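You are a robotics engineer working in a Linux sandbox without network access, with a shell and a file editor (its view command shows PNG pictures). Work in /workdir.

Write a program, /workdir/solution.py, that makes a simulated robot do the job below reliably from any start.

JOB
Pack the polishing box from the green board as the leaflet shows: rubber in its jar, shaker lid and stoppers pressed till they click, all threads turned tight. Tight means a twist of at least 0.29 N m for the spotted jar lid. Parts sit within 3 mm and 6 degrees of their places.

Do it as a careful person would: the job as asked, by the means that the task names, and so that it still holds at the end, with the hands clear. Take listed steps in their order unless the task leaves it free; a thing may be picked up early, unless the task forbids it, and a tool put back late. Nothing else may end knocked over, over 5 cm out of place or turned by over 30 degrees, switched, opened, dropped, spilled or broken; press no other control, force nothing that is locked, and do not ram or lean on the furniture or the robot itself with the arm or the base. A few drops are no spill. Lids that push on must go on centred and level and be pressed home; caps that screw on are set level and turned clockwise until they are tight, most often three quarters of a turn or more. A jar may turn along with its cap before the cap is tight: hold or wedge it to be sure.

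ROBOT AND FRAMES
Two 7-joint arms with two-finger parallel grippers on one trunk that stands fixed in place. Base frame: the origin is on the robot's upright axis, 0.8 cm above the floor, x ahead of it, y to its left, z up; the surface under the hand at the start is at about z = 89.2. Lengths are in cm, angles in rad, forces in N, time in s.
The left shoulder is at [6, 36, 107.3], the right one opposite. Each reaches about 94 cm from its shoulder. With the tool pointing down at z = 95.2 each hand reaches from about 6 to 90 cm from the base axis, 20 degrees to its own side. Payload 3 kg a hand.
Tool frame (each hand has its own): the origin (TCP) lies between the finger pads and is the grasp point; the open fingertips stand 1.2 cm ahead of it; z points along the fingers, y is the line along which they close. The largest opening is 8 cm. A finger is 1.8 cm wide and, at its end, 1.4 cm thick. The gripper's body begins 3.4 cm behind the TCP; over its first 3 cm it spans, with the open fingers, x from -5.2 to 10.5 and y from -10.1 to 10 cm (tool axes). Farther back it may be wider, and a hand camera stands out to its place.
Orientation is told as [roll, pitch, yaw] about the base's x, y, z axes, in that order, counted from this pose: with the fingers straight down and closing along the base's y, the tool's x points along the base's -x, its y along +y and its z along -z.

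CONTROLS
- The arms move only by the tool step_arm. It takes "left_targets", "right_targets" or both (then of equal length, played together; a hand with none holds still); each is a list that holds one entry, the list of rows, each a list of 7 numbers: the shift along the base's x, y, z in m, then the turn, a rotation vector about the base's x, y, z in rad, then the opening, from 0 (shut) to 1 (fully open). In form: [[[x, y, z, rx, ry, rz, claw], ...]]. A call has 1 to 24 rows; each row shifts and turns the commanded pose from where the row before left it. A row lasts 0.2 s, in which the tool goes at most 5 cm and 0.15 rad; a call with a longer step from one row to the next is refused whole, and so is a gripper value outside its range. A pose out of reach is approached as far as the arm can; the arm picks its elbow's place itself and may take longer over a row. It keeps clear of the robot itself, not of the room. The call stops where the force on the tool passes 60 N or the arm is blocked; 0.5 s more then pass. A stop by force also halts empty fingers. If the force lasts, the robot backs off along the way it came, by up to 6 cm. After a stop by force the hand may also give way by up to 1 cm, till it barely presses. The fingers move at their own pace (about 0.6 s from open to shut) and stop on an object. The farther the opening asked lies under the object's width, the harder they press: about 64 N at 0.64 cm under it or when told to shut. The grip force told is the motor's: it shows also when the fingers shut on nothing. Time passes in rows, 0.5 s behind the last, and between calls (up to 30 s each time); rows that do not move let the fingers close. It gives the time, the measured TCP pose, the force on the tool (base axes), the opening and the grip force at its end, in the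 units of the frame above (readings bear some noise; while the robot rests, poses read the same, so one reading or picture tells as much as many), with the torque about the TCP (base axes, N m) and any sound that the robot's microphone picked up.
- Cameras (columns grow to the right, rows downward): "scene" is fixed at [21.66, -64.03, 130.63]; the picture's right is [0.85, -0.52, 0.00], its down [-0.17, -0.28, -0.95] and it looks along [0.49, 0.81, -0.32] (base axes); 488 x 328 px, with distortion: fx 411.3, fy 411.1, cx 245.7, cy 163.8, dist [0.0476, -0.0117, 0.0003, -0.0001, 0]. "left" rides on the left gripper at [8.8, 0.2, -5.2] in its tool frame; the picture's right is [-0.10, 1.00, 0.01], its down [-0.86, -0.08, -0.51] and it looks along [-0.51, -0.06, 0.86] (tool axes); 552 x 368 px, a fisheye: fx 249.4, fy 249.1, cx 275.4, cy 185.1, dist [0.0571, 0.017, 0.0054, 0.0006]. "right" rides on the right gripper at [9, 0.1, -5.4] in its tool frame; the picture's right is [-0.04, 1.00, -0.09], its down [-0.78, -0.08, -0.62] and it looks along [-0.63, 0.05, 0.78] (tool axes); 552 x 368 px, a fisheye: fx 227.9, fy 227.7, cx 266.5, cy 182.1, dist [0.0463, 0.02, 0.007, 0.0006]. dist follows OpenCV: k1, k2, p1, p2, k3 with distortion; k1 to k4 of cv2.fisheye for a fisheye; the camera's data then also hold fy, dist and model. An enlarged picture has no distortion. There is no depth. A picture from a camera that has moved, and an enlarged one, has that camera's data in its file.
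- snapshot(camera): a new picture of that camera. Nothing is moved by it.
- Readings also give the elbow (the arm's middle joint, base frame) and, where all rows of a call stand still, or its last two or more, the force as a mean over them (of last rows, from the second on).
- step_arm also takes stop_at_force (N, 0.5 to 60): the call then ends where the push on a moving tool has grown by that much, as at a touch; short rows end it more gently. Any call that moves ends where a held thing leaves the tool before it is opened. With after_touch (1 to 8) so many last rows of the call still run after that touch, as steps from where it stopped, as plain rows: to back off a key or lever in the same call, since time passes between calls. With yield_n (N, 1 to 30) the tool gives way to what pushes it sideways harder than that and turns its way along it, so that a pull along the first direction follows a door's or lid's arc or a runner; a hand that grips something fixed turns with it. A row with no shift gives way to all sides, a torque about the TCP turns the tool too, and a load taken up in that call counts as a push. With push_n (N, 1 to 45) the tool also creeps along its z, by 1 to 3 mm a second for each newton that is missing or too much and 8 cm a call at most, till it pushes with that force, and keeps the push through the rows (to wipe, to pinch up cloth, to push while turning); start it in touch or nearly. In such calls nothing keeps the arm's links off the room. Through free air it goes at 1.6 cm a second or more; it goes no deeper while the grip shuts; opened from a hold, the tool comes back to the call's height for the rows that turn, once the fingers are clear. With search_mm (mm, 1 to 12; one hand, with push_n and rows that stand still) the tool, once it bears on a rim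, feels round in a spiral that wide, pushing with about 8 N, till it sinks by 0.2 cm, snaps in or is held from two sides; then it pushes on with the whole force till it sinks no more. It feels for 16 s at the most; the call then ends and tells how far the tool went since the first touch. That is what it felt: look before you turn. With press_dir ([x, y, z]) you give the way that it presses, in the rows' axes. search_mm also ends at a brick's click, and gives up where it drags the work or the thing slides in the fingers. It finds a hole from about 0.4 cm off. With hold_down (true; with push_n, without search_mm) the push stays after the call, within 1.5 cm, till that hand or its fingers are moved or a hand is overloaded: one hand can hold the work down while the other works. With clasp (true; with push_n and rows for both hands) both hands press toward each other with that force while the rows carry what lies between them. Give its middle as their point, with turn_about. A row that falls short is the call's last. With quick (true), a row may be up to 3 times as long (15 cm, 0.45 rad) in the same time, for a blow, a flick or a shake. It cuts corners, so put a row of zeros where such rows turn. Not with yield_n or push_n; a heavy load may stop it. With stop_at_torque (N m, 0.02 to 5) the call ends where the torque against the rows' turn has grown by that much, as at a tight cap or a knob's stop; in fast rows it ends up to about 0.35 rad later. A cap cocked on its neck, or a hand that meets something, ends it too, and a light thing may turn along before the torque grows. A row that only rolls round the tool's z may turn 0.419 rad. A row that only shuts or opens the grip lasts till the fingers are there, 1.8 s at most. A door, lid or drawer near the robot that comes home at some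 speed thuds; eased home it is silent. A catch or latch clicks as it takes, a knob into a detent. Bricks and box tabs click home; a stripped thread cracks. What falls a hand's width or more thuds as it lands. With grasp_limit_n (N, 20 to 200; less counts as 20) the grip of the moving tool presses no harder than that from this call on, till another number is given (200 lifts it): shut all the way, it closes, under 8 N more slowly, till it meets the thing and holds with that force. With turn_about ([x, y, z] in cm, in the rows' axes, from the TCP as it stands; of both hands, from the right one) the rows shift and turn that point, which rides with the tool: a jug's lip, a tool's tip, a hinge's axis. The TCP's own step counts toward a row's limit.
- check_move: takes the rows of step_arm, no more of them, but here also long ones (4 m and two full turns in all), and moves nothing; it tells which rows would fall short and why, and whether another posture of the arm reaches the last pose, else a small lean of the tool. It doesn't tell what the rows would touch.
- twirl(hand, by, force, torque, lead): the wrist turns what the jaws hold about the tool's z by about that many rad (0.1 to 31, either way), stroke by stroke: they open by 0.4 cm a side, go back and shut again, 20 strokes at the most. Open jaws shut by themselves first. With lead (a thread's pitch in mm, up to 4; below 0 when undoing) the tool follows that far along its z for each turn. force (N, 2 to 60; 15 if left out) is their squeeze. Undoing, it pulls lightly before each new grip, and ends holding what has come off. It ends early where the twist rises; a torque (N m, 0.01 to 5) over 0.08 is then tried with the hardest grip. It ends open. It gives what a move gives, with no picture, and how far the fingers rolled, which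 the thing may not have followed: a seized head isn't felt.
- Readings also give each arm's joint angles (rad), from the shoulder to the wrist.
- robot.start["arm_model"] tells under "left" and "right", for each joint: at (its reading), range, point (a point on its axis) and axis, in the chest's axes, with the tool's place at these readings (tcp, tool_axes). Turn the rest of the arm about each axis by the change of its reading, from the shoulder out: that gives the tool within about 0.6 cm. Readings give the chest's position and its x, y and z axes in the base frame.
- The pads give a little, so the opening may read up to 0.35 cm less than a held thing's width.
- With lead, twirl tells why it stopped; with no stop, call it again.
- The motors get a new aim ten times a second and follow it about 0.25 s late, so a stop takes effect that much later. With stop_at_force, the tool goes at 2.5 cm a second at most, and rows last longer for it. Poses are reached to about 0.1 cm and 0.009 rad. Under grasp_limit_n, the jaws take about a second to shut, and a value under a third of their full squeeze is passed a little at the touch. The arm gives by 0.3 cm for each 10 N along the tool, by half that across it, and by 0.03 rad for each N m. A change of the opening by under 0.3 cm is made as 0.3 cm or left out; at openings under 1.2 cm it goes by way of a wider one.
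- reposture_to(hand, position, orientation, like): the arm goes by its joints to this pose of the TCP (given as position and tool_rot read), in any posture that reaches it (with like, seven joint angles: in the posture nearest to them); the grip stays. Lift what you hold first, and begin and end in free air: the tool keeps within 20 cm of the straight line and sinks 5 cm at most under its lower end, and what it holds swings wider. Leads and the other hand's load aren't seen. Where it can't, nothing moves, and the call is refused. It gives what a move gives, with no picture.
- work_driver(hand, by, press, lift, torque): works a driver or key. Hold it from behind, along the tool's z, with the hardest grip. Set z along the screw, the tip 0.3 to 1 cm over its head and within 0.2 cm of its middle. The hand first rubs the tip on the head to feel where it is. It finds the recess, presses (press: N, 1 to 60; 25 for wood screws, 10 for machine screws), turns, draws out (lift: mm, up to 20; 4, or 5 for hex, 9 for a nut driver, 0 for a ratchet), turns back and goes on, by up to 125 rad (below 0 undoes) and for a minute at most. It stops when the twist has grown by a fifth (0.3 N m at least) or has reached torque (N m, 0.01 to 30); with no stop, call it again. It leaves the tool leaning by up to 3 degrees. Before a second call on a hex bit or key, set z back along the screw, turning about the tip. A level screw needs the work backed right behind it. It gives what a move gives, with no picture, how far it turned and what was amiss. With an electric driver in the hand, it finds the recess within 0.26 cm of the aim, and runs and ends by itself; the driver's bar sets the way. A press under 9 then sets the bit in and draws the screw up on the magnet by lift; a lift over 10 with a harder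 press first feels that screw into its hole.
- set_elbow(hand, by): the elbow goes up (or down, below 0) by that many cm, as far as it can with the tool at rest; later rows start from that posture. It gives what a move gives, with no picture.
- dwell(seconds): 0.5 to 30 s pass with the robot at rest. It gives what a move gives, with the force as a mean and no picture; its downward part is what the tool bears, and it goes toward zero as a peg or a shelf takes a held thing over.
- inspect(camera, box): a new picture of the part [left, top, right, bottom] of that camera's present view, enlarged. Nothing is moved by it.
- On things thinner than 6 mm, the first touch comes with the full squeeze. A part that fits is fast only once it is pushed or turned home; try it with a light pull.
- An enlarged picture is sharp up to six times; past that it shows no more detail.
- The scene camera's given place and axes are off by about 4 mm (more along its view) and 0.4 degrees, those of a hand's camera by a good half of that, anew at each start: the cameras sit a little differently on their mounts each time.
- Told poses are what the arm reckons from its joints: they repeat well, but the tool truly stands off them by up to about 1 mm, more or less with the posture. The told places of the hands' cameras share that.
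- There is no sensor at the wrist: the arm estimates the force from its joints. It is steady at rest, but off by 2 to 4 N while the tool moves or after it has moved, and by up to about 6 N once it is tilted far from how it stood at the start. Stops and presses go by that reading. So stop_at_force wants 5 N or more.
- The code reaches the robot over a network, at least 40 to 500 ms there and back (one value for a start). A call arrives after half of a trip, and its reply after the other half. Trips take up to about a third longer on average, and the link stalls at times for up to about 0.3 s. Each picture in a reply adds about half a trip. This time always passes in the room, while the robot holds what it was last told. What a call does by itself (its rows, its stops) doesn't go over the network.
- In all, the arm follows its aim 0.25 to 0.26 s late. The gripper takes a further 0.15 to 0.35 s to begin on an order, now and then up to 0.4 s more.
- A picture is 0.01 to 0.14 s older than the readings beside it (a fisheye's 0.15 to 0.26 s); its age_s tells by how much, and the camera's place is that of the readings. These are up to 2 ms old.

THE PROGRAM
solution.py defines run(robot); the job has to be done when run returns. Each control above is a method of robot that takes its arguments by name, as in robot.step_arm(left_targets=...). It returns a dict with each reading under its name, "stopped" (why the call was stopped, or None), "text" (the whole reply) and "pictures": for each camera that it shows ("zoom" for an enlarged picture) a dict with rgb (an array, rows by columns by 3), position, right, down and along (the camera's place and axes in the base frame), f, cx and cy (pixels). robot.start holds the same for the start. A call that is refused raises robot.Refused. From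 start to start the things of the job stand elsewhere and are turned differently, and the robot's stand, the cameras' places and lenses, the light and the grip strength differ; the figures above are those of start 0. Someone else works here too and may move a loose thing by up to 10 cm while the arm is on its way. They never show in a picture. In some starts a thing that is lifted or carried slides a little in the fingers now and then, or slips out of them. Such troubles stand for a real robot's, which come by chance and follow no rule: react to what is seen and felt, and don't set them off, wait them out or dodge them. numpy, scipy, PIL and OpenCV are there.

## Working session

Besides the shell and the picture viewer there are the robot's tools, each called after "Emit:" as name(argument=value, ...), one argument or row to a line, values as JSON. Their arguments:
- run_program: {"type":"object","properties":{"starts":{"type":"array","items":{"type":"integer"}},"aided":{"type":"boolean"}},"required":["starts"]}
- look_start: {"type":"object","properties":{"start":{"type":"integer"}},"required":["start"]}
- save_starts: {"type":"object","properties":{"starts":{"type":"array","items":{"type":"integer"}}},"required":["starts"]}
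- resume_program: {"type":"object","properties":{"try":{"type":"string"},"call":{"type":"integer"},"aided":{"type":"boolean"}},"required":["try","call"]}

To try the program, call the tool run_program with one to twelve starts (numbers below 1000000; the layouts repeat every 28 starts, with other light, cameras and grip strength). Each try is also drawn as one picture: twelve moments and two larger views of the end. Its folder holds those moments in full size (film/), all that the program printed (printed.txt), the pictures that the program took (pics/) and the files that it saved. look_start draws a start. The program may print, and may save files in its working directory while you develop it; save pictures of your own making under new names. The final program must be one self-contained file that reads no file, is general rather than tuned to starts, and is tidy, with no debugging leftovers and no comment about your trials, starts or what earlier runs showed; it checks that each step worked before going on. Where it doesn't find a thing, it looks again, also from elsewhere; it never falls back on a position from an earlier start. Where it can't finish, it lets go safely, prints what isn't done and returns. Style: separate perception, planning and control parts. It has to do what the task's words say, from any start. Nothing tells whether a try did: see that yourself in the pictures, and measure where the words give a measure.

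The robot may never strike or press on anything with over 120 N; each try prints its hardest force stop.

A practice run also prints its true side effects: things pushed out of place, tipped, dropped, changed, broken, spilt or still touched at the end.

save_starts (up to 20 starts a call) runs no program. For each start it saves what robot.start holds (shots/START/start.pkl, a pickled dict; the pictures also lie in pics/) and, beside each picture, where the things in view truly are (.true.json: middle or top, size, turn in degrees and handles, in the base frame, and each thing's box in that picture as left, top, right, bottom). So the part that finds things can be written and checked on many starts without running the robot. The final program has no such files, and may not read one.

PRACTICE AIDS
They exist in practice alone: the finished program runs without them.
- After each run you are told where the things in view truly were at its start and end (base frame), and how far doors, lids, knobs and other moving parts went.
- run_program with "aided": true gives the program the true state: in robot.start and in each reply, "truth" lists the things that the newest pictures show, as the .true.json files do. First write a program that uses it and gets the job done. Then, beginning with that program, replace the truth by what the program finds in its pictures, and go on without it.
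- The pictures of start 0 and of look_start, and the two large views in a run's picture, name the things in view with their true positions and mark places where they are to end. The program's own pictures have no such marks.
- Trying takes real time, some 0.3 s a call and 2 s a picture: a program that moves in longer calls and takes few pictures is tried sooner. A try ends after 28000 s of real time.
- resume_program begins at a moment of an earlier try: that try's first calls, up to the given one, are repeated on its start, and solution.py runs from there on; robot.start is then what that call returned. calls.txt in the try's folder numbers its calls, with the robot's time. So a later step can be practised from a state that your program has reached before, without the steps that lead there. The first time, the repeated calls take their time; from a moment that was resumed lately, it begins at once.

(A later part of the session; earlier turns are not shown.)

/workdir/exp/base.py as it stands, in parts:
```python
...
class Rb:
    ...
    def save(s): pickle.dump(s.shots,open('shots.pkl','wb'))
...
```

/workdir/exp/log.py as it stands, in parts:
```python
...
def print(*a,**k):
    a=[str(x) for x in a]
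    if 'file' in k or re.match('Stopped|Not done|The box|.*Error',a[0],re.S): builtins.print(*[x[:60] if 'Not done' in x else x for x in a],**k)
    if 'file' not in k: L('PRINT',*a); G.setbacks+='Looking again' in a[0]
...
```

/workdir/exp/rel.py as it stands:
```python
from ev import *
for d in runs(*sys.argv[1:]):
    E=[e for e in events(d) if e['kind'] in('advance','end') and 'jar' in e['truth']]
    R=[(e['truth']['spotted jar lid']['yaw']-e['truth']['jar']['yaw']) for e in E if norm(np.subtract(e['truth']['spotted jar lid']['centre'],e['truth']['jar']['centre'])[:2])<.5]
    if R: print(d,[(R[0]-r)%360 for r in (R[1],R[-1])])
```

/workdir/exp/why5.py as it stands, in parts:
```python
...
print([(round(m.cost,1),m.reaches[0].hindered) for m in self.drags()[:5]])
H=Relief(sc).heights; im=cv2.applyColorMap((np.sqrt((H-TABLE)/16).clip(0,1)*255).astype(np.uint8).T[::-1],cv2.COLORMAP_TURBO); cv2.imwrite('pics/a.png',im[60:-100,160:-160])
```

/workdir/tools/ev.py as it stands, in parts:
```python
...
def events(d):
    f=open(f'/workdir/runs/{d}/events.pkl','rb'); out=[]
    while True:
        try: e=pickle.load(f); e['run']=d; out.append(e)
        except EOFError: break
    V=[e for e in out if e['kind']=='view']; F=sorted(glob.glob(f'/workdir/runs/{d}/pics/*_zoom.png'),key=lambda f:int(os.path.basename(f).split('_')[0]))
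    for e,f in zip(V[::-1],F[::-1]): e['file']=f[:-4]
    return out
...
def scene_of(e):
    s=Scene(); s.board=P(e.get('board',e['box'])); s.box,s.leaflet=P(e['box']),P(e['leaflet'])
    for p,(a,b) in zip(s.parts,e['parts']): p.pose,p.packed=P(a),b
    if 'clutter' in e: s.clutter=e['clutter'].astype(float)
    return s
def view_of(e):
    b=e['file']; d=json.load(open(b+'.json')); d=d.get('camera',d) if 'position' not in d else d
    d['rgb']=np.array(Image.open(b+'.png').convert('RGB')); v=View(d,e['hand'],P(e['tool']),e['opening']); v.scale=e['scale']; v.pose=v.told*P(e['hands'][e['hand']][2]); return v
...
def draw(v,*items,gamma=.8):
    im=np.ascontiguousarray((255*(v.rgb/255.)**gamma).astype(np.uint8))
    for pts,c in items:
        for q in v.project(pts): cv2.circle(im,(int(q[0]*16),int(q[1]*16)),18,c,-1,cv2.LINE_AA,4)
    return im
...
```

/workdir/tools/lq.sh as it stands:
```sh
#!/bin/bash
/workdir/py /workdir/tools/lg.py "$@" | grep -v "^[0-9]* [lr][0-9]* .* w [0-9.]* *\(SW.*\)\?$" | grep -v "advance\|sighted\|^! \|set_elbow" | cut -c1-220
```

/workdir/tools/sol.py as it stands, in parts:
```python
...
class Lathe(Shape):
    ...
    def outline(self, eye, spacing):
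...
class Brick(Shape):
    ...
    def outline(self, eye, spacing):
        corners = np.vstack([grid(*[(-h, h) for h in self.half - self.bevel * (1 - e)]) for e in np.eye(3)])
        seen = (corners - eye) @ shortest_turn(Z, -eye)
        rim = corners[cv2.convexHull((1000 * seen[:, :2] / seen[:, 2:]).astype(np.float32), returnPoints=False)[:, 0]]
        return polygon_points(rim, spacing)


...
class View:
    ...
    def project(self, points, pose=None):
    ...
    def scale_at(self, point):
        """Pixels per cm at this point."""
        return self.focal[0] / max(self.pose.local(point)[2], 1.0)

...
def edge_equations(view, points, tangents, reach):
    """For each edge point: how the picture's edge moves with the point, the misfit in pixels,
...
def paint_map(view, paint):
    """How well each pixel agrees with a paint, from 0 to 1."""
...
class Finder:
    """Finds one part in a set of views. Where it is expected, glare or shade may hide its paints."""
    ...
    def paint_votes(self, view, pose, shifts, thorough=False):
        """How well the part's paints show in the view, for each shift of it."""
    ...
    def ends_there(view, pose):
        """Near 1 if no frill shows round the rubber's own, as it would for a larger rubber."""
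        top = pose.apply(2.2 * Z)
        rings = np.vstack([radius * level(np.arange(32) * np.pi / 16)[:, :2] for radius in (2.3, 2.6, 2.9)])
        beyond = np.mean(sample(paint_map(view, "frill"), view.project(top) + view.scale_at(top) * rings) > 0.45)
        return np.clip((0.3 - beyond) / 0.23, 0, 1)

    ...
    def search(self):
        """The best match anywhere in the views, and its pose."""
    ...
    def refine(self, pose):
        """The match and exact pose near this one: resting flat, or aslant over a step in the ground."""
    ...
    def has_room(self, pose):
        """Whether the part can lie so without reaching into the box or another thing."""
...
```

```bash
cd /workdir; ./py tools/sm.py 029; ./py exp/rel.py 029
```

```text
== 029_start84
 doubt rubber;. | . | 108 lid l[7,8] g29 0.31 0.33 0.61 | . | 250 lid l[-15,-15]s | 283 stick r[-34,53] !shellac stick was missed. | 310 oil l[0,0] rest | 340 polish r[8,8] rest | . | 395 block r[-22,68,0,0] rest | . | . | . | 479 spirit r[-30,60,8,8] rest | . | 530 stopper l[0,0]s | . | . | 611 brush l[8,8] !The box is packed. | END 636 1202.1 cpu 107.8050506
== 029_start85
 doubt polish bottle;. | . | 103 lid l[11,23] g61 0.2 !spotted jar lid is not on its place. 0.25 !spotted jar lid is not on its place. 0.31 !spotted jar lid is not on its place. 0.04 !spotted jar lid is not on its place. 0.28 !spotted jar lid is not on its place. 0.36 !spotted jar lid is not on its place. 0.23 !spotted jar lid is not on its place. !Stopped: dev limit. !Not done: spotted jar lid, shaker, shaker lid, shellac | END 613 1130.7 cpu 70.91546448
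== 029_start86
51 jar l[8,8] !jar is not where it was. | . | . | 106 lid l[0,0] g58 0.24 0.12 0.52 | . | 251 lid l[-14,-15] !shaker lid has shifted. | . | 282 stick r[2,0,45,-45] rest | . | . | . | . | . | . | . | . | 511 brush l[-7,-8] !The box is packed. | END 531 899.7 cpu 77.680762887
== 029_start87
 doubt rubber;61 jar l[8,8] SLIP !left arm stopped on its way. | . | . | 123 lid l[28,45]s g41 0.29 0.34 0.73 | . | . | 300 stick r[0,0,45,-45] rest | . | . | . | 394 spirit r[0,0,45,-45] rest | . | 443 oil l[0,0,45,-45] rest | 477 oil r[45,-45] SLIP !right arm stopped on its way. | . | . | . | . | 602 brush r[-30,-30] !The box is packed. | END 622 1303.6 cpu 108.0335475
== 029_start88
 doubt rubber;. | 86 rubber l[-10,0,45,-45] rest !rubber has shifted. | 92 rubber l[10,-8,45,-45] rest !rubber was not found. !Stopped: rubber was not found. !Not done: rubber, spotted jar lid, shaker, shaker lid, | END 362 681.0 cpu 160.89574849
== 029_start89
. | . | 95 lid l[6,-8] g46 0.32 0.2 0.49 | . | . | 260 stick l[15,15,45,-45] rest | . | . | . | . | . | 394 stopper l[7,8]s | . | . | 480 brush r[0,0] !The box is packed. | END 504 981.3 cpu 69.603394458
== 029_start90
. | . | 95 lid l[0,0]s g62 0.22 0.4 0.8 | 228 shaker l[8,8] SLIP !left arm stopped on its way. | . | 270 lid l[-15,-15]s | 301 stick r[-2,0,45,-45] rest | . | 360 oil r[0,0] rest | 390 block l[23,23]? | . | . | . | 479 stopper l[-8,-8]s | . | . | 559 brush l[23,23] !The box is packed. | END 579 1046.3 cpu 88.52780309
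== 029_start91
 doubt shaker;. | 88 rubber l[0,0] !rubber is not where it was. | . | 125 lid l[8,8] g38 0.29 0.22 0.35 0.49 | . | . | 322 stick r[0,0,45,-45] rest !shellac stick has shifted. | 330 stick l[-3,0,45,-45] rest | . | . | . | . | . | . | 514 stopper l[15,-45]s | 544 stopper l[15,-45]s | 580 brush l[7,8] !The box is packed. | END 604 1046.8 cpu 83.80853894
== 029_start92
. | . | 101 lid l[-3,15] g50 0.69 | 165 shaker l[15,15] !shaker is not where it was. | . | 209 lid l[0,0]s | 241 stick l[0,0,45,-45] rest | 275 stick r[45,-45]s | . | . | . | . | . | 414 stopper l[0,0] SLIP !left arm stopped on its way. | . | 467 stopper r[45,-23,23,-68] rest | . | 542 brush l[8,8] !The box is packed. | END 564 1070.5 cpu 91.80225530
== 029_start93
 doubt stopper;. | . | 106 lid l[8,23]? g42 0.16 0.35 0.9 | . | 262 lid l[34,38]s | 291 spirit r[7,8] rest | 322 oil r[7,8] rest | 351 stick r[7,8,45,-45] rest | 385 stick r[45,-45]s | . | . | . | . | . | . | 556 stopper l[45,-23,23,-68] rest | . | 618 brush r[0,0] !The box is packed. | END 645 1213.9 cpu 99.46067432
== 029_start94
. | . | 93 lid l[7,8] g42 0.51 | . | 178 lid l[-13,23]s | 213 oil r[0,0] rest | 244 polish l[0,0] rest | 270 stick l[0,0,-23,68] rest | . | 320 block r[-22,68,0,0] rest | 356 block l[0,0]? | . | . | . | . | . | . | 524 brush l[8,7] !The box is packed. | END 549 1091.7 cpu 96.17804909
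== 029_start95
 doubt brush;. | . | 99 lid l[15,15] g32 0.29 0.33 0.45 | . | . | 266 block l[15,15] rest | 296 spirit r[7,8] rest | 333 stick r[44,-45]s | 362 block l[0,0]? | . | . | . | 461 stopper l[0,0]s | . | 516 stopper r[45,-23,-23,68] rest | . | 576 brush l[8,8] !The box is packed. | END 599 1025.4 cpu 104.8283778
029_start84 [271.0, 271.0]
029_start85 [271.0, 270.0]
029_start86 [269.0, 269.0]
029_start87 [270.0, 270.0]
029_start89 [270.0, 270.0]
029_start90 [270.0, 270.0]
029_start91 [270.0, 270.0]
029_start92 [270.0, 270.0]
029_start93 [271.0, 271.0]
029_start94 [269.0, 269.0]
029_start95 [271.0, 271.0]
```

```bash
cd /workdir && awk '/> screw/,/Looking again/' runs/029_start85/log.txt | sed 's/stopped in row.*as far as//; s/rubber@[^t]*t[0-9]*//; s/SW.*//; s/spotted jar //; s/[a-z]* bottle@[^t]*t[0-9]*//g; s/\(stopper.\|brush\|shaker\|shellac stick\|shaker lid\)@[^t]*t[0-9]*//g' | cut -c1-230 | sed -n 22,62p
```

```text
    145 312s l7 [62.87, 7.38, 101.54] [-0.01, -0.01, 1.24] F [0.0, 2.0, 2.0] Mz 0.02 w 7.34  
    146 314s l2 [62.83, 7.34, 101.84] [0.0, 0.0, 1.25] F [0.0, 3.0, 1.0] Mz -0.01 w 7.34  
    147 316s l7 [62.84, 7.32, 100.18] [0.0, 0.0, 1.25] F [0.0, 2.0, 2.0] Mz 0.04 w 7.34 {'stop_at_force': 6.0} 
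    148 318s l3 [62.85, 7.32, 100.2] [0.0, 0.0, 1.25] F [0.0, 2.0, 2.0] Mz 0.03 w 5.47 {'grasp_limit_n': 200} 
   < take_lid grip 62.0
   149 319s l2 [62.92, 7.31, 100.17] [0.0, 0.0, 1.25] F [-1.0, 2.0, 13.0] Mz 0.05 w 5.47   lid@[63.0, 7.4, 98.9] y9.0 t0
   150 320s l2 [62.91, 7.32, 100.16] [-0.01, 0.0, 1.24] F [-2.0, 2.0, 25.0] Mz -0.01 w 5.47  
   151 321s l2 [62.93, 7.31, 100.13] [-0.01, 0.0, 1.24] F [-3.0, 3.0, 35.0] Mz -0.06 w 5.47  
   152 322s l2 [62.93, 7.33, 100.1] [-0.02, 0.0, 1.25] F [-2.0, 1.0, 40.0] Mz 0.0 w 5.47  
   153 323s l2 [62.94, 7.33, 100.09] [-0.02, 0.0, 1.25] F [-2.0, 1.0, 41.0] Mz 0.0 w 5.47  
   154 325s l2 [62.92, 7.34, 100.07] [-0.02, 0.0, 1.24] F [1.0, 1.0, 42.0] Mz 0.04 w 5.47  
   155 326s l2 [63.03, 7.19, 99.94] [-0.01, 0.0, 1.25] F [-12.0, 7.0, 44.0] Mz -0.09 w 5.47   
   156 327s l2 [63.22, 7.13, 99.95] [0.0, 0.0, 1.25] F [-17.0, 11.0, 45.0] Mz 0.07 w 5.47   jar@[63.2, 7.2, 95.8] y143.0 t1    lid@[63.2, 7.2, 98.9] y10.0 t1 fitted polishing box@[63.6, -0.9, 92.7] y-114.0 t0 baize work board@[63.
   157 328s l2 [63.38, 7.02, 99.95] [0.0, 0.0, 1.25] F [-16.0, 12.0, 45.0] Mz 0.04 w 5.47        lid@[63.4, 7.1, 98.9] y10.0 t1 
   158 329s l2 [63.51, 6.93, 99.95] [0.0, 0.0, 1.25] F [-16.0, 12.0, 44.0] Mz 0.02 w 5.47    jar@[63.5, 7.0, 95.8] y143.0 t1   fitted polishing box@[63.9, -1.0, 92.7] y-114.0 t0 baize work board@[64.0, -1.1, 90.9] y-114.0 t0
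   159 330s l2 [63.8, 6.76, 99.94] [-0.01, 0.0, 1.24] F [-11.0, 9.0, 42.0] Mz -0.02 w 5.47     jar@[63.8, 6.8, 95.8] y143.0 t0     lid@[63.8, 6.8, 98.9] y10.0 t0  fitted polishing box@[64.1, -1.2, 92.7] y-114.0 t0 baize work board
   160 332s l2 [64.09, 6.58, 99.94] [-0.01, 0.0, 1.24] F [-14.0, 11.0, 43.0] Mz -0.02 w 5.47     jar@[64.1, 6.7, 95.8] y143.0 t1     lid@[64.1, 6.7, 98.9] y10.0 t0  fitted polishing box@[64.3, -1.4, 92.7] y-115.0 t0 baize work boa
   161 333s l2 [64.34, 6.4, 99.93] [-0.01, 0.0, 1.24] F [-13.0, 9.0, 44.0] Mz -0.04 w 5.47     jar@[64.3, 6.5, 95.8] y143.0 t0     lid@[64.4, 6.5, 98.9] y10.0 t0  fitted polishing box@[64.6, -1.6, 92.7] y-115.0 t0 baize work board
   162 334s l2 [64.58, 6.24, 99.92] [-0.01, 0.0, 1.24] F [-12.0, 10.0, 43.0] Mz -0.12 w 5.47     jar@[64.6, 6.3, 95.8] y143.0 t0     lid@[64.6, 6.3, 98.9] y10.0 t0  fitted polishing box@[64.8, -1.7, 92.7] y-116.0 t0 baize work boa
   163 336s l5 [64.57, 6.25, 99.9] [-0.01, -0.01, 1.06] F [-12.0, 9.0, 44.0] Mz 0.28 w 5.47  
   164 338s l5 [64.58, 6.25, 99.89] [-0.01, -0.01, 0.87] F [-14.0, 11.0, 44.0] Mz 0.21 w 5.47  
   165 339s l5 [64.56, 6.28, 99.88] [0.0, -0.01, 0.66] F [-14.0, 12.0, 44.0] Mz 0.25 w 5.47  
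   166 340s l2 [64.54, 6.3, 99.88] [-0.01, -0.01, 0.66] F [-4.0, 4.0, 30.0] Mz 0.18 w 5.47  
   167 342s l2 [64.49, 6.33, 99.89] [-0.01, -0.01, 0.65] F [2.0, 1.0, 19.0] Mz 0.04 w 5.47  
   168 343s l2 [64.41, 6.43, 99.91] [-0.01, -0.01, 0.65] F [0.0, 0.0, 12.0] Mz 0.03 w 5.47   jar@[64.5, 6.5, 95.8] y132.0 t0 lid@[64.5, 6.5, 98.9] y-24.0 t0
   169 344s l2 [64.44, 6.44, 99.92] [-0.01, -0.01, 0.65] F [0.0, 1.0, 9.0] Mz 0.05 w 5.47   
   170 346s l2 [64.45, 6.46, 99.93] [-0.01, -0.01, 0.65] F [0.0, 2.0, 0.0] Mz 0.07 w 7.38  
   171 348s l4 [64.31, 6.51, 101.87] [0.0, 0.0, 0.65] F [0.0, 2.0, 0.0] Mz -0.02 w 7.38  
  < tighten 0.2 [44.0, 25.0, 0.0] rel 204.0
    173 351s l11 [62.88, 7.33, 101.48] [0.0, -0.01, 1.25] F [-1.0, 1.0, 0.0] Mz -0.14 w 7.38  
    174 352s l2 [62.87, 7.36, 101.84] [0.0, 0.0, 1.25] F [-1.0, 0.0, 0.0] Mz 0.0 w 7.38  
    175 354s l7 [62.91, 7.35, 100.77] [-0.01, 0.0, 1.25] F [0.0, 2.0, 1.0] Mz 0.11 w 7.38 {'stop_at_force': 6.0} stopped in row 7 (left hand): the force on the tool changed by as much as was asked; the commanded pose now lies on t
    176 356s l2 [62.86, 7.42, 100.81] [0.0, 0.0, 1.25] F [0.0, 1.0, 1.0] Mz 0.05 w 7.38  
    ! take_lid the lid is not on its place
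   ! tighten the lid is not on its place
  ! screw the lid is not on its place
 PRINT Looking again: the lid is not on its place.
 > screw lid: [64.48, 6.36, 99.26] tilt 0 err [-0.02, -0.14, 0.36] true tilt 0
   192 386s l23 [64.49, 6.47, 101.86] [0.01, 0.0, 1.25] F [1.0, 3.0, 2.0] Mz -0.03 w 7.34  
   193 387s l2 [64.5, 6.33, 101.76] [0.0, 0.0, 1.24] F [1.0, 3.0, 2.0] Mz 0.05 w 7.34  
   194 389s l6 [64.47, 6.34, 100.18] [0.0, 0.0, 1.24] F [1.0, 2.0, 3.0] Mz 0.1 w 7.34 {'stop_at_force': 6.0} 
```

```bash
cd /workdir && tools/lq.sh 029_start88 1 130 | cut -c1-200 | grep -i "rubber\|lower\|TOUCH"; cat src/40_parts.py
```

```text
6 r24 [72.02,-11.89,96.51] [0,0,0.35] F [1,1,2] w 0 sf TOUCH@16
> locate rubber: [80.49,28,91.16] tilt 90 err [0.09,0.1,0.06] tt 88
< locate rubber: [80.33,27.99,91.17] tilt 90 err [-0.07,0.09,0.07] tt 88
rubber: [80.33,27.99,91.17] tilt 90 err [-0.07,0.09,0.07] tt 88
> lower [66.43,-3.26,99.97]
82 l24 [66.44,-3.23,99.89] [-0.01,0.13,-1.72] F [0,-1,1] w 4.97 sf TOUCH@21 jar@[66.4,-3.2,96.3] y79 t0
< lower True left -0.08
> run rubber: [80.33,27.99,91.17] tilt 90 err [-0.07,0.09,0.07] tt 88 left leans [-10,0,45,-45] w 2.76 at [-0.35,0,1.8] cost 8.2 to [52.78,-12.28,91.16] rest
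PRINT Planning anew: the rubber has shifted.
> run rubber: [80.32,28.03,91.33] tilt 99 err [-0.08,0.13,0.23] tt 88 left leans [10,-8,45,-45] w 2.76 at [-0.35,0,1.75] cost 8.5 to [52.78,-12.28,91.16] rest
100 l3 [80.68,29.75,91.6] [0.18,-0.13,1.35] F [2,0,1] w 2.76 {grasp_limit_n: 25}  rubber@[80.5,27.7,91.1] y-17 t88
< take rubber: [80.26,28.06,91.17] tilt 90 err [-0.24,0.36,0.07] tt 88
101 l4 [80.68,29.74,93.42] [0.18,-0.13,1.35] F [0,-2,0] w 2.69   rubber@[80.5,27.7,93] y-17 t88
102 l24 [64.1,5.03,98.99] [-0.04,0.09,-0.62] F [1,0,0] w 2.69   rubber@[62.3,5.8,99] y-112 t99
103 l21 [51.68,-13.49,94.03] [0,-0.13,-2.09] F [1,-1,0] w 2.69   rubber@[52.3,-11.8,93.6] y143 t87
< regard rubber: [52.57,-11.99,93.61] tilt 90 err [0.27,-0.19,-0.09] tt 87 match 0.61
106 l5 [51.9,-13.82,92.44] [0,-0.13,-2.09] F [1,-1,2] w 2.69   rubber@[52.5,-12.1,92] y143 t87
< regard rubber: [52.77,-12.31,91.98] tilt 90 err [0.27,-0.21,-0.12] tt 87 match 0.64
> lower [51.91,-13.78,91.62]
108 l14 [51.87,-13.86,91.55] [0,-0.12,-2.09] F [0,-2,2] w 2.69 sf TOUCH@9 rubber@[52.5,-12.1,91.2] y144 t88
< lower True left -0.07
109 l2 [51.88,-13.85,91.55] [0,-0.13,-2.09] F [0,-1,2] w 4.69   rubber@[52.2,-11.9,91.1] y145 t88
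< run rubber: [52.78,-12.28,91.16] tilt 90 err [0.58,-0.38,0.06] tt 88
> locate rubber: [52.78,-12.28,91.16] tilt 90 err [0.58,-0.38,0.06] tt 88


def paint_map(view, paint):
    """How well each pixel agrees with a paint, from 0 to 1."""
    if paint not in view.maps:
        soft = cv2.GaussianBlur(view.rgb.astype(np.float32), (0, 0), 0.8)
        hue, saturation, value = cv2.split(cv2.cvtColor(soft, cv2.COLOR_RGB2HSV))
        hues, saturations, values = PAINTS[paint]
        off_hue = np.maximum(abs((hue - np.mean(hues) + 180) % 360 - 180) - np.ptp(hues) / 2, 0)
        misfit = ((np.radians(off_hue) * saturation / 0.07) ** 2
                  + ((saturation - saturation.clip(*saturations)) / 0.08) ** 2
                  + (np.log((value + 1) / (value.clip(*values) + 1)) / 0.25) ** 2)
        view.maps[paint] = np.exp(-misfit).astype(np.float32)
        if paint == "spotted":
            view.maps[paint] = np.minimum(2 * cv2.GaussianBlur(view.maps[paint], (0, 0), 0.3 * view.scale), 1)
        if paint in ("frill", "spotted"):
            view.maps[paint] *= speckle_map(view)
    return view.maps[paint]


def speckle_map(view):
    """How clearly the brightness round each pixel varies in all directions, from 0 to 1."""
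    light = cv2.GaussianBlur(np.log(view.smooth[..., 0] + 10), (0, 0), 0.05 * view.scale)
    dx, dy = (cv2.Sobel(light, -1, *order, scale=view.scale / 8) for order in ((1, 0), (0, 1)))
    xx, yy, xy = (cv2.GaussianBlur(product, (0, 0), 0.3 * view.scale) for product in (dx * dx, dy * dy, dx * dy))
    weakest = np.sqrt(abs(xx + yy - np.hypot(xx - yy, 2 * xy)) / 2)
    return np.clip((weakest - 0.13) / 0.17, 0, 1)


def fixed_edges(view, scene):
    """A mask of the edges of the board and the box in the view."""
    if "fixed" not in view.maps:
        edges = [(area, area.rim) for area in TERRACES + HOLES] + [(area, area.height) for area in TERRACES]
        view.maps["fixed"] = view.stencil(np.vstack([scene.frame(area).apply(area.edge(z, 0.05)[0]) for area, z in edges]), 0.15)
    return view.maps["fixed"]


FAINT, LIKELY, SURE = 0.38, 0.5, 0.75


class Finder:
    """Finds one part in a set of views. Where it is expected, glare or shade may hide its paints."""

    def __init__(self, scene, part, views, expected=False):
        self.scene, self.part, self.views, self.expected = scene, part, views, expected
        self.kind, self.look = part.kind, part.kind.look

    def shown(self, view, points):
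        return view.shows(points) & ~self.scene.hides(points, view.pose.p, self.part)

    def outline(self, view, pose):
        """The points and tangents of the outline that the view can show, and their share of it."""
        points, tangents = self.look.outline(pose.local(view.pose.p), 0.06 * self.look.reach)
        points = pose.apply(points)
        seen = self.shown(view, points) & (sample(fixed_edges(view, self.scene), view.project(points)) == 0)
        return points[seen], tangents[seen] @ pose.R.T, seen.sum() / max(len(seen), 1)

    def paint_votes(self, view, pose, shifts, thorough=False):
        """How well the part's paints show in the view, for each shift of it."""
        look, eye = self.look, pose.local(view.pose.p)
        points, paints = look.skin[look.dabs], look.paints[look.dabs]
        weights = np.maximum(np.sum(unit(eye - points) * look.normals[look.dabs], -1) - 0.2, 0)
        weights[weights > 0] *= ~look.hides(points[weights > 0], eye)
        if thorough:
            weights *= self.shown(view, pose.apply(points))
        votes, shares = [np.full(len(shifts), 0.3)], [0.01]
        for paint in set(paints[weights > 0]):
            these = (paints == paint) & (weights > 0)
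            found = sample(paint_map(view, paint), view.project(pose.apply(points[these]) + shifts[:, None]))
            votes.append(found @ weights[these] / weights[these].sum())
            shares.append(weights[these].sum() ** 0.7)
        return (np.exp(np.average(np.log(np.array(votes) + 0.15), 0, shares)) - 0.15).clip(0)

    def match(self, pose):
        """How well the views show the part's outline and paints at this pose, from 0 to 1."""
        scores, shares = [0.0], [0.1 * np.clip(len(self.views), 1, 3)]
        for view in self.views:
            points, tangents, share = self.outline(view, pose)
            if len(points) > 5:
                edges = edge_equations(view, points, tangents, 1.5 + 0.12 * view.scale_at(pose.p))[2].mean()
                paints = self.paint_votes(view, pose, np.zeros((1, 3)), True)[0]
                if self.expected:
                    paints = 0.4 + 0.6 * paints
                elif self.kind is RUBBER:
                    edges *= self.ends_there(view, pose)
                scores.append(edges * np.sqrt(paints))
                shares.append(share)
        return np.average(scores, weights=shares) / self.kind.clarity

    @staticmethod
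    def ends_there(view, pose):
        """Near 1 if no frill shows round the rubber's own, as it would for a larger rubber."""
        top = pose.apply(2.2 * Z)
        rings = np.vstack([radius * level(np.arange(32) * np.pi / 16)[:, :2] for radius in (2.3, 2.6, 2.9)])
        beyond = np.mean(sample(paint_map(view, "frill"), view.project(top) + view.scale_at(top) * rings) > 0.45)
        return np.clip((0.3 - beyond) / 0.23, 0, 1)

    def fit(self, prior, spread, frame=np.eye(3), reaches=(0.5, 0.35, 0.25, 0.15, 0.1, 0.1)):
        """Fits the outline; spread tells how far it may shift and turn along the frame's axes."""
        pose, axes = prior, np.kron(np.eye(2), frame)
        stiffness = axes / np.square(spread) @ axes.T
        for reach in reaches:
            system, pull = stiffness.copy(), stiffness @ np.r_[prior.p - pose.p, rotvec_of(prior.R @ pose.R.T)]
            for view in self.views:
                points, tangents, _ = self.outline(view, pose)
                if len(points) > 5:
                    scale = view.scale_at(pose.p)
                    slopes, misfit, weight = edge_equations(view, points, tangents, 1.2 + reach * scale)
                    rows = np.c_[slopes, np.cross(points - pose.p, slopes)]
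                    weight = 0.2 * weight / (0.4 + 0.025 * scale) ** 2
                    system, pull = system + rows.T * weight @ rows, pull + rows.T @ (weight * misfit)
            change = np.linalg.solve(system, pull)
            pose = pose.turned(turn(change[3:])).shifted(change[:3])
        return pose

    def search(self):
        """The best match anywhere in the views, and its pose."""
        spots = self.footings()
        sources = [(self.seat_guesses(), len(HOLES))]
        sources += [(self.guesses(rest, spots), 4 if len(self.headings(rest)) == 1 else 1) for rest in self.kind.rests]
        best = 0.0, None
        for count, enough in ((2, 0.8), (4, 0.75), (8, 0.65), (16, 0)):
            guesses = [guess for source, share in sources for guess in itertools.islice(source, count * share)]
            guesses.sort(key=lambda guess: -guess[0])
            poses = (pose for votes, pose in guesses if votes > max(0.35 * self.kind.clarity, 0.7 * guesses[0][0]) and self.has_room(pose))
            for pose in itertools.islice(poses, 4):
                score, pose = Finder(self.scene, self.part, [view for view in self.views if view.frames(pose.p)]).refine(pose)
                if score > best[0] and self.has_room(pose):
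                    best = score, pose
            if best[0] > enough:
                break
        return best

    def footings(self):
        """Points that a part can stand on; near a step in the ground, on both of its levels."""
        places = grid(steps(-56, 56, 0.35), steps(-38, 32, 0.35))
        floors = [(BOARD, TABLE, ~BOARD.covers(1.08 * places))]
        floors += [(area, area.height, area.covers(places - np.sign(places - area.centre))) for area in (BOARD, *RACKS, INSET)]
        spots = np.vstack([self.scene.frame(area).apply(np.insert(places[these], 2, z, 1)) for area, z, these in floors])
        if self.scene.leaflet is not None:
            spots = spots[~LEAFLET.contains(self.scene.leaflet.local(spots + Z))]
        return spots[np.sum([view.frames(spots + Z) for view in self.views], 0) >= min(2, len(self.views))]

    @cached_property
    def marks(self):
        """For each view, how much of the part's paints, and of unexplained edges, lies round each pixel."""
        def around(image, size):
            window = (int(size) | 1,) * 2
            return cv2.blur(cv2.blur(image.astype(np.float32), window), window).clip(0)

        maps, extent = [], norm(self.look.skin[self.look.dabs].std(0))
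        known = np.vstack([part.pose.apply(part.kind.look.skin) for part in self.scene.others(self.part)] + [-Z])
        for view in self.views:
            free = 1 - view.stencil(known, 0.3)
            edges = edge_map(view, 1).max(0) / 255 * free * (1 - cv2.dilate(fixed_edges(view, self.scene), disc(1)))
            paints = [around(paint_map(view, paint) * free, 1.8 * extent * view.scale) + 0.005
                      for paint in set(self.look.paints[self.look.dabs])]
            maps.append(np.sqrt(np.max(paints, 0) * np.min(paints, 0)).clip(0, 0.3)
                        * around(edges ** 2, 1.8 * extent * view.scale).clip(0, 0.08))
        return maps

    def headings(self, rest):
        """The headings worth trying for the part when it rests so."""
        if isinstance(self.look, Brick):
            return np.arange(12) * np.pi / 12
        return [0] if abs(rest[2, 2]) > 0.99 else steps(0, 2 * np.pi, min(1.2 / self.look.reach, 0.5))[1:]

    def guesses(self, rest, spots):
        """The best rough pose in each patch of the ground, likeliest patch first, with its votes."""
        centres = spots + self.kind.shape.lift(rest) * Z
        middles = centres + (self.look.skin[self.look.dabs].mean(0) @ rest[2]) * Z
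        seen = np.array([view.frames(middles) for view in self.views])
        marks = np.array([sample(marks, view.project(middles)) for view, marks in zip(self.views, self.marks)])
        hints = (marks ** 0.25 * seen).sum(0) / (seen.sum(0) + 0.5)
        headings = self.headings(rest)
        likely = np.argsort(-hints)[:np.sum(hints > 0.5 * hints.max())]
        while len(likely):
            shifts = centres[likely] - centres[likely[0]]
            patch = (abs(shifts) < (3.5 if len(headings) == 1 else 2.2)).all(1)
            poses = [Pose(centres[likely[0]], turn(heading * Z) @ rest) for heading in headings]
            votes = np.array([self.votes(pose, shifts[patch]) for pose in poses])
            which, shift = np.unravel_index(votes.argmax(), votes.shape)
            yield votes.max(), poses[which].shifted(shifts[patch][shift])
            likely = likely[~patch]

    def seat_guesses(self):
        """The part standing in each hole and on each of its hosts, with the votes for that."""
        poses = [self.scene.frame(hole) * Pose([*hole.centre, hole.height + self.kind.shape.height / 2]) for hole in HOLES]
        for pose in poses + [self.scene.box * step.place for step in self.hosted]:
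            yield self.votes(pose, np.zeros((1, 3)))[0], pose

    @cached_property
    def hosted(self):
        """The steps that put such a part on one that is packed."""
        hosts = [part.kind for part in self.scene.parts if part.packed]
        return [step for step in sum(STEPS, []) if step.kind is self.kind and step.host in hosts]

    def votes(self, pose, shifts):
        """A quick, lenient match for each shift of the pose."""
        votes = [np.zeros(len(shifts))]
        for view in self.views:
            if view.frames(pose.p):
                points, tangents = self.look.outline(pose.local(view.pose.p), 0.14 * self.look.reach)
                votes.append(edge_votes(view, pose.apply(points), tangents @ pose.R.T, shifts, 0.25)
                             * np.sqrt(self.paint_votes(view, pose, shifts)))
        return np.sum(votes, 0) / (len(votes) - 0.7)

    def refine(self, pose):
        """The match and exact pose near this one: resting flat, or aslant over a step in the ground."""
        loose = (1, 1, 0.6, 0.3, 0.3, 0.3)
        slants = [self.fit(pose, loose, reaches=(0.6, 0.5, 0.4, 0.3, 0.2, 0.15, 0.1))]
        flats = [self.fit(self.laid_flat(start), (1, 1, 0.03, 0.002, 0.002, 0.3)) for start in (pose, slants[0])]
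        skin = slants[0].apply(self.kind.shape.skin[::10])
        ground = self.scene.ground(skin)
        if np.ptp(ground) > 0.1:
            uphill = unit((ground - ground.mean()) @ skin * [1, 1, 0])
            slants.append(self.fit(Pose(slants[0].p, turn(0.35 * np.cross(uphill, Z)) @ flats[1].R), loose))
        scored = [(self.match(pose) * (1.0 if self.is_stable(pose) else 0.75), pose) for pose in flats]
        scored += [(self.match(pose) * (0.9 if np.ptp(ground) > 0.1 and self.is_stable(pose) else 0.7), pose) for pose in slants]
        return max(scored, key=lambda pair: pair[0])

    def shows_down(self, depth):
        """Whether the views show the part down in its seat, not missing or caught on the rim, by depth higher."""
        pose = self.part.pose
        if self.kind.soft:
            return np.mean([self.paint_votes(view, pose, np.zeros((1, 3))) for view in self.views]) > 0.3
        seated, caught = (self.match(self.fit(pose.shifted(rise * Z), (0.1, 0.1, 0.1, 0.02, 0.02, 0.02))) for rise in (0, depth))
        return seated > max(caught, LIKELY)

    def in_hand(self, held, bumped):
        """The part's pose in the frame of the tool that holds it.

        It may have slid or swung from held, the more likely so if it has bumped into something.
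        """
        tool = self.views[0].tool
        if self.kind.soft or (not bumped and self.outline(self.views[0], tool * held)[2] < 0.3):
            return held
        fits = [(max(self.match(tool * held), FAINT - 0.1) + (0 if bumped else 0.15), tool * held)]
        for slide in (0, 0.4, 0.8, -0.4):
            pose = self.fit((tool * held).shifted(-slide * Z), (0.003, 0.003, 0.2, 0.001, 0.001, 0.001))
            fits.append((self.match(pose) - 0.1 * abs(slide), pose))
        for swings, slides, give in (((0,), (0, 0.5), 0.004), ((-0.2, 0, 0.2), (0, 0.6), 0.1),
                                     ((-0.9, -0.65, -0.4, 0.4, 0.65, 0.9), (0.3,), 0.1)):
            if max(score for score, _ in fits) < 0.9:
                for swing, slide in itertools.product(swings, slides):
                    guess = (tool * held.turned(turn(swing * Y), PAD_MIDDLE * Z)).shifted(-slide * Z)
                    pose = self.fit(guess, (0.15, 0.05, 0.15, 0.004, give, 0.004), tool.R)
                    fits.append((self.match(pose) - 0.15 - 0.1 * (abs(swing) + slide) - give / 2, pose))
        return tool.inverse() * max(fits, key=lambda fit: fit[0])[1]

    def is_hosted(self, pose):
        return any(self.scene.is_seated(step, pose) for step in self.hosted)

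    def is_stable(self, pose):
        """Whether the part rests on its host, or on the ground all round its middle without sinking into it."""
        if self.is_hosted(pose):
            return True
        skin = pose.apply(self.kind.shape.skin[::3])
        outward = 0.2 * unit((skin - pose.p) * [1, 1, 0])
        grounds = np.array([self.scene.ground(skin + shift) for shift in (-outward, outward)])
        feet = skin[skin[:, 2] < grounds.max(0) + 0.22] - pose.p
        return (len(feet) > 0 and (skin[:, 2] < grounds.min(0) - 0.3).mean() < 0.01
                and (feet @ level(np.arange(16) * np.pi / 8).T).max(0).min() > -0.15)

    def laid_flat(self, pose):
        """The nearest pose in which the part rests on level ground or on its host."""
        shape, up = self.kind.shape, pose.R[2]
        if isinstance(shape, Brick):
            ups = np.vstack([np.eye(3), -np.eye(3)])
        else:
            ups = np.array([rest[2, 2] * Z + norm(rest[2, :2]) * unit(up * [1, 1, 0]) for rest in self.kind.rests])
        axes = shortest_turn(pose.R @ ups[(ups @ up).argmax()], Z) @ pose.R
        if self.is_hosted(pose):
            return Pose(pose.p, axes)
        heights = np.unique(self.scene.ground(pose.apply(shape.skin[::20]))) + shape.lift(axes)
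        return Pose([*pose.p[:2], heights[abs(heights - pose.p[2]).argmin()]], axes)

    def has_room(self, pose):
        """Whether the part can lie so without reaching into the box or another thing."""
        points = pose.apply(0.8 * self.kind.shape.skin[::20])
        taken = points[:, 2] < self.scene.ground(points) - 1.2
        for shape, other in self.scene.solids(self.part):
            if (self.kind, shape) != (RUBBER, JAR.shape):
                taken |= shape.contains(other.local(points))
        return taken.mean() < 0.08 or self.is_hosted(pose)


def sighted_place(scene, seat, view):
    """The seat's pose as this view shows the box, or the part that it lies on."""
    if seat.step is None:
        return seat.pose
    box, match = fit_frame(scene, scene.box, box_edges(scene, 0.15), view)
    place = (box if match > 0.4 else scene.box) * seat.step.place
    for host in (part for part in scene.parts if part.kind is seat.step.host):
        finder = Finder(scene, host, [view], True)
        pose = finder.fit(Pose([*place.p[:2], host.pose.p[2]], host.pose.R), (0.08, 0.08, 0.01, 0.001, 0.001, 0.001))
        if finder.match(pose) > LIKELY:
            place = Pose([*pose.p[:2], place.p[2]], place.R)
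    return place
```

```bash
cd /workdir && cat > exp/rub.py <<'EOF'
from ev import *
d='029_start88'
E=[e for e in events(d) if e['kind']=='view' and 109<e['n']<135]
print([e['n'] for e in E])
sc=scene_of(E[0]); part=sc.parts[10]; V=[view_of(e) for e in E[:3]]; P0=part.pose
f=Finder(sc,part,V); s,p=f.search(); print(s,p and p.p,p and p.axis)
s2,p2=f.refine(P0); print(s2,p2.p,p2.axis,f.has_room(p2))
s3,p3=Finder(sc,part,V,True).refine(P0); print(s3,p3.p,p3.axis)
for v in V:
    pts,tg,share=f.outline(v,p3); print(edge_equations(v,pts,tg,1.5+.12*v.scale_at(p3.p))[2].mean(),f.paint_votes(v,p3,np.zeros((1,3)),True),f.ends_there(v,p3),share)
ims=[]
for v in V:
    im=draw(v,(f.outline(v,p3)[0],(0,255,0))); c=v.project(p3.p).astype(int); sl=np.s_[max(c[1]-120,0):c[1]+120,max(c[0]-120,0):c[0]+120]
    ims.append(np.vstack([cv2.resize(im[sl],(360,360)),cv2.resize(np.repeat((255*paint_map(v,'frill')).astype(np.uint8)[sl][...,None],3,2),(360,360))]))
Image.fromarray(np.hstack(ims)).save('pics/a.png')
EOF
./py exp/rub.py; grep -n "RUBBER" src/25_kit.py; grep -n "frill\|\"ball\"" src/25_kit.py
```

```text
[116, 119, 122, 125, 128, 131, 134]
0.42078486899608203 [ 52.42 -12.09  91.17] [-0.48 -0.88 -0.  ]
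0.40251563505224786 [ 52.45 -12.08  91.17] [-0.47 -0.88  0.  ] True
0.8196279026377543 [ 52.45 -12.08  91.17] [-0.47 -0.88  0.  ]
0.3611423890429224 [0.81] 0.7608695652173912 1.0
0.4978594761340028 [0.9] 0.3079710144927536 1.0
0.5412137828914384 [0.83] 0.5344202898550724 1.0
149:RUBBER = Kind("rubber", Lathe([(0, 0), (1.5, 0, ""), (1.65, 1.0, ""), (1.38, 2.8, ""), (1.38, 5.4, ""), (0, 5.4, "")]),
203:    [Step(RUBBER, JAR, 0.33, 6.5, 3.4)],
64:    "frill": ((-10, 28), (0.22, 0.6), (70, 220)),
152:                          (1.0, 3.9, "cloth"), (1.55, 4.8, "frill"), (1.55, 5.1, "frill"), (0, 4.9, "frill")], height=5.4),
```

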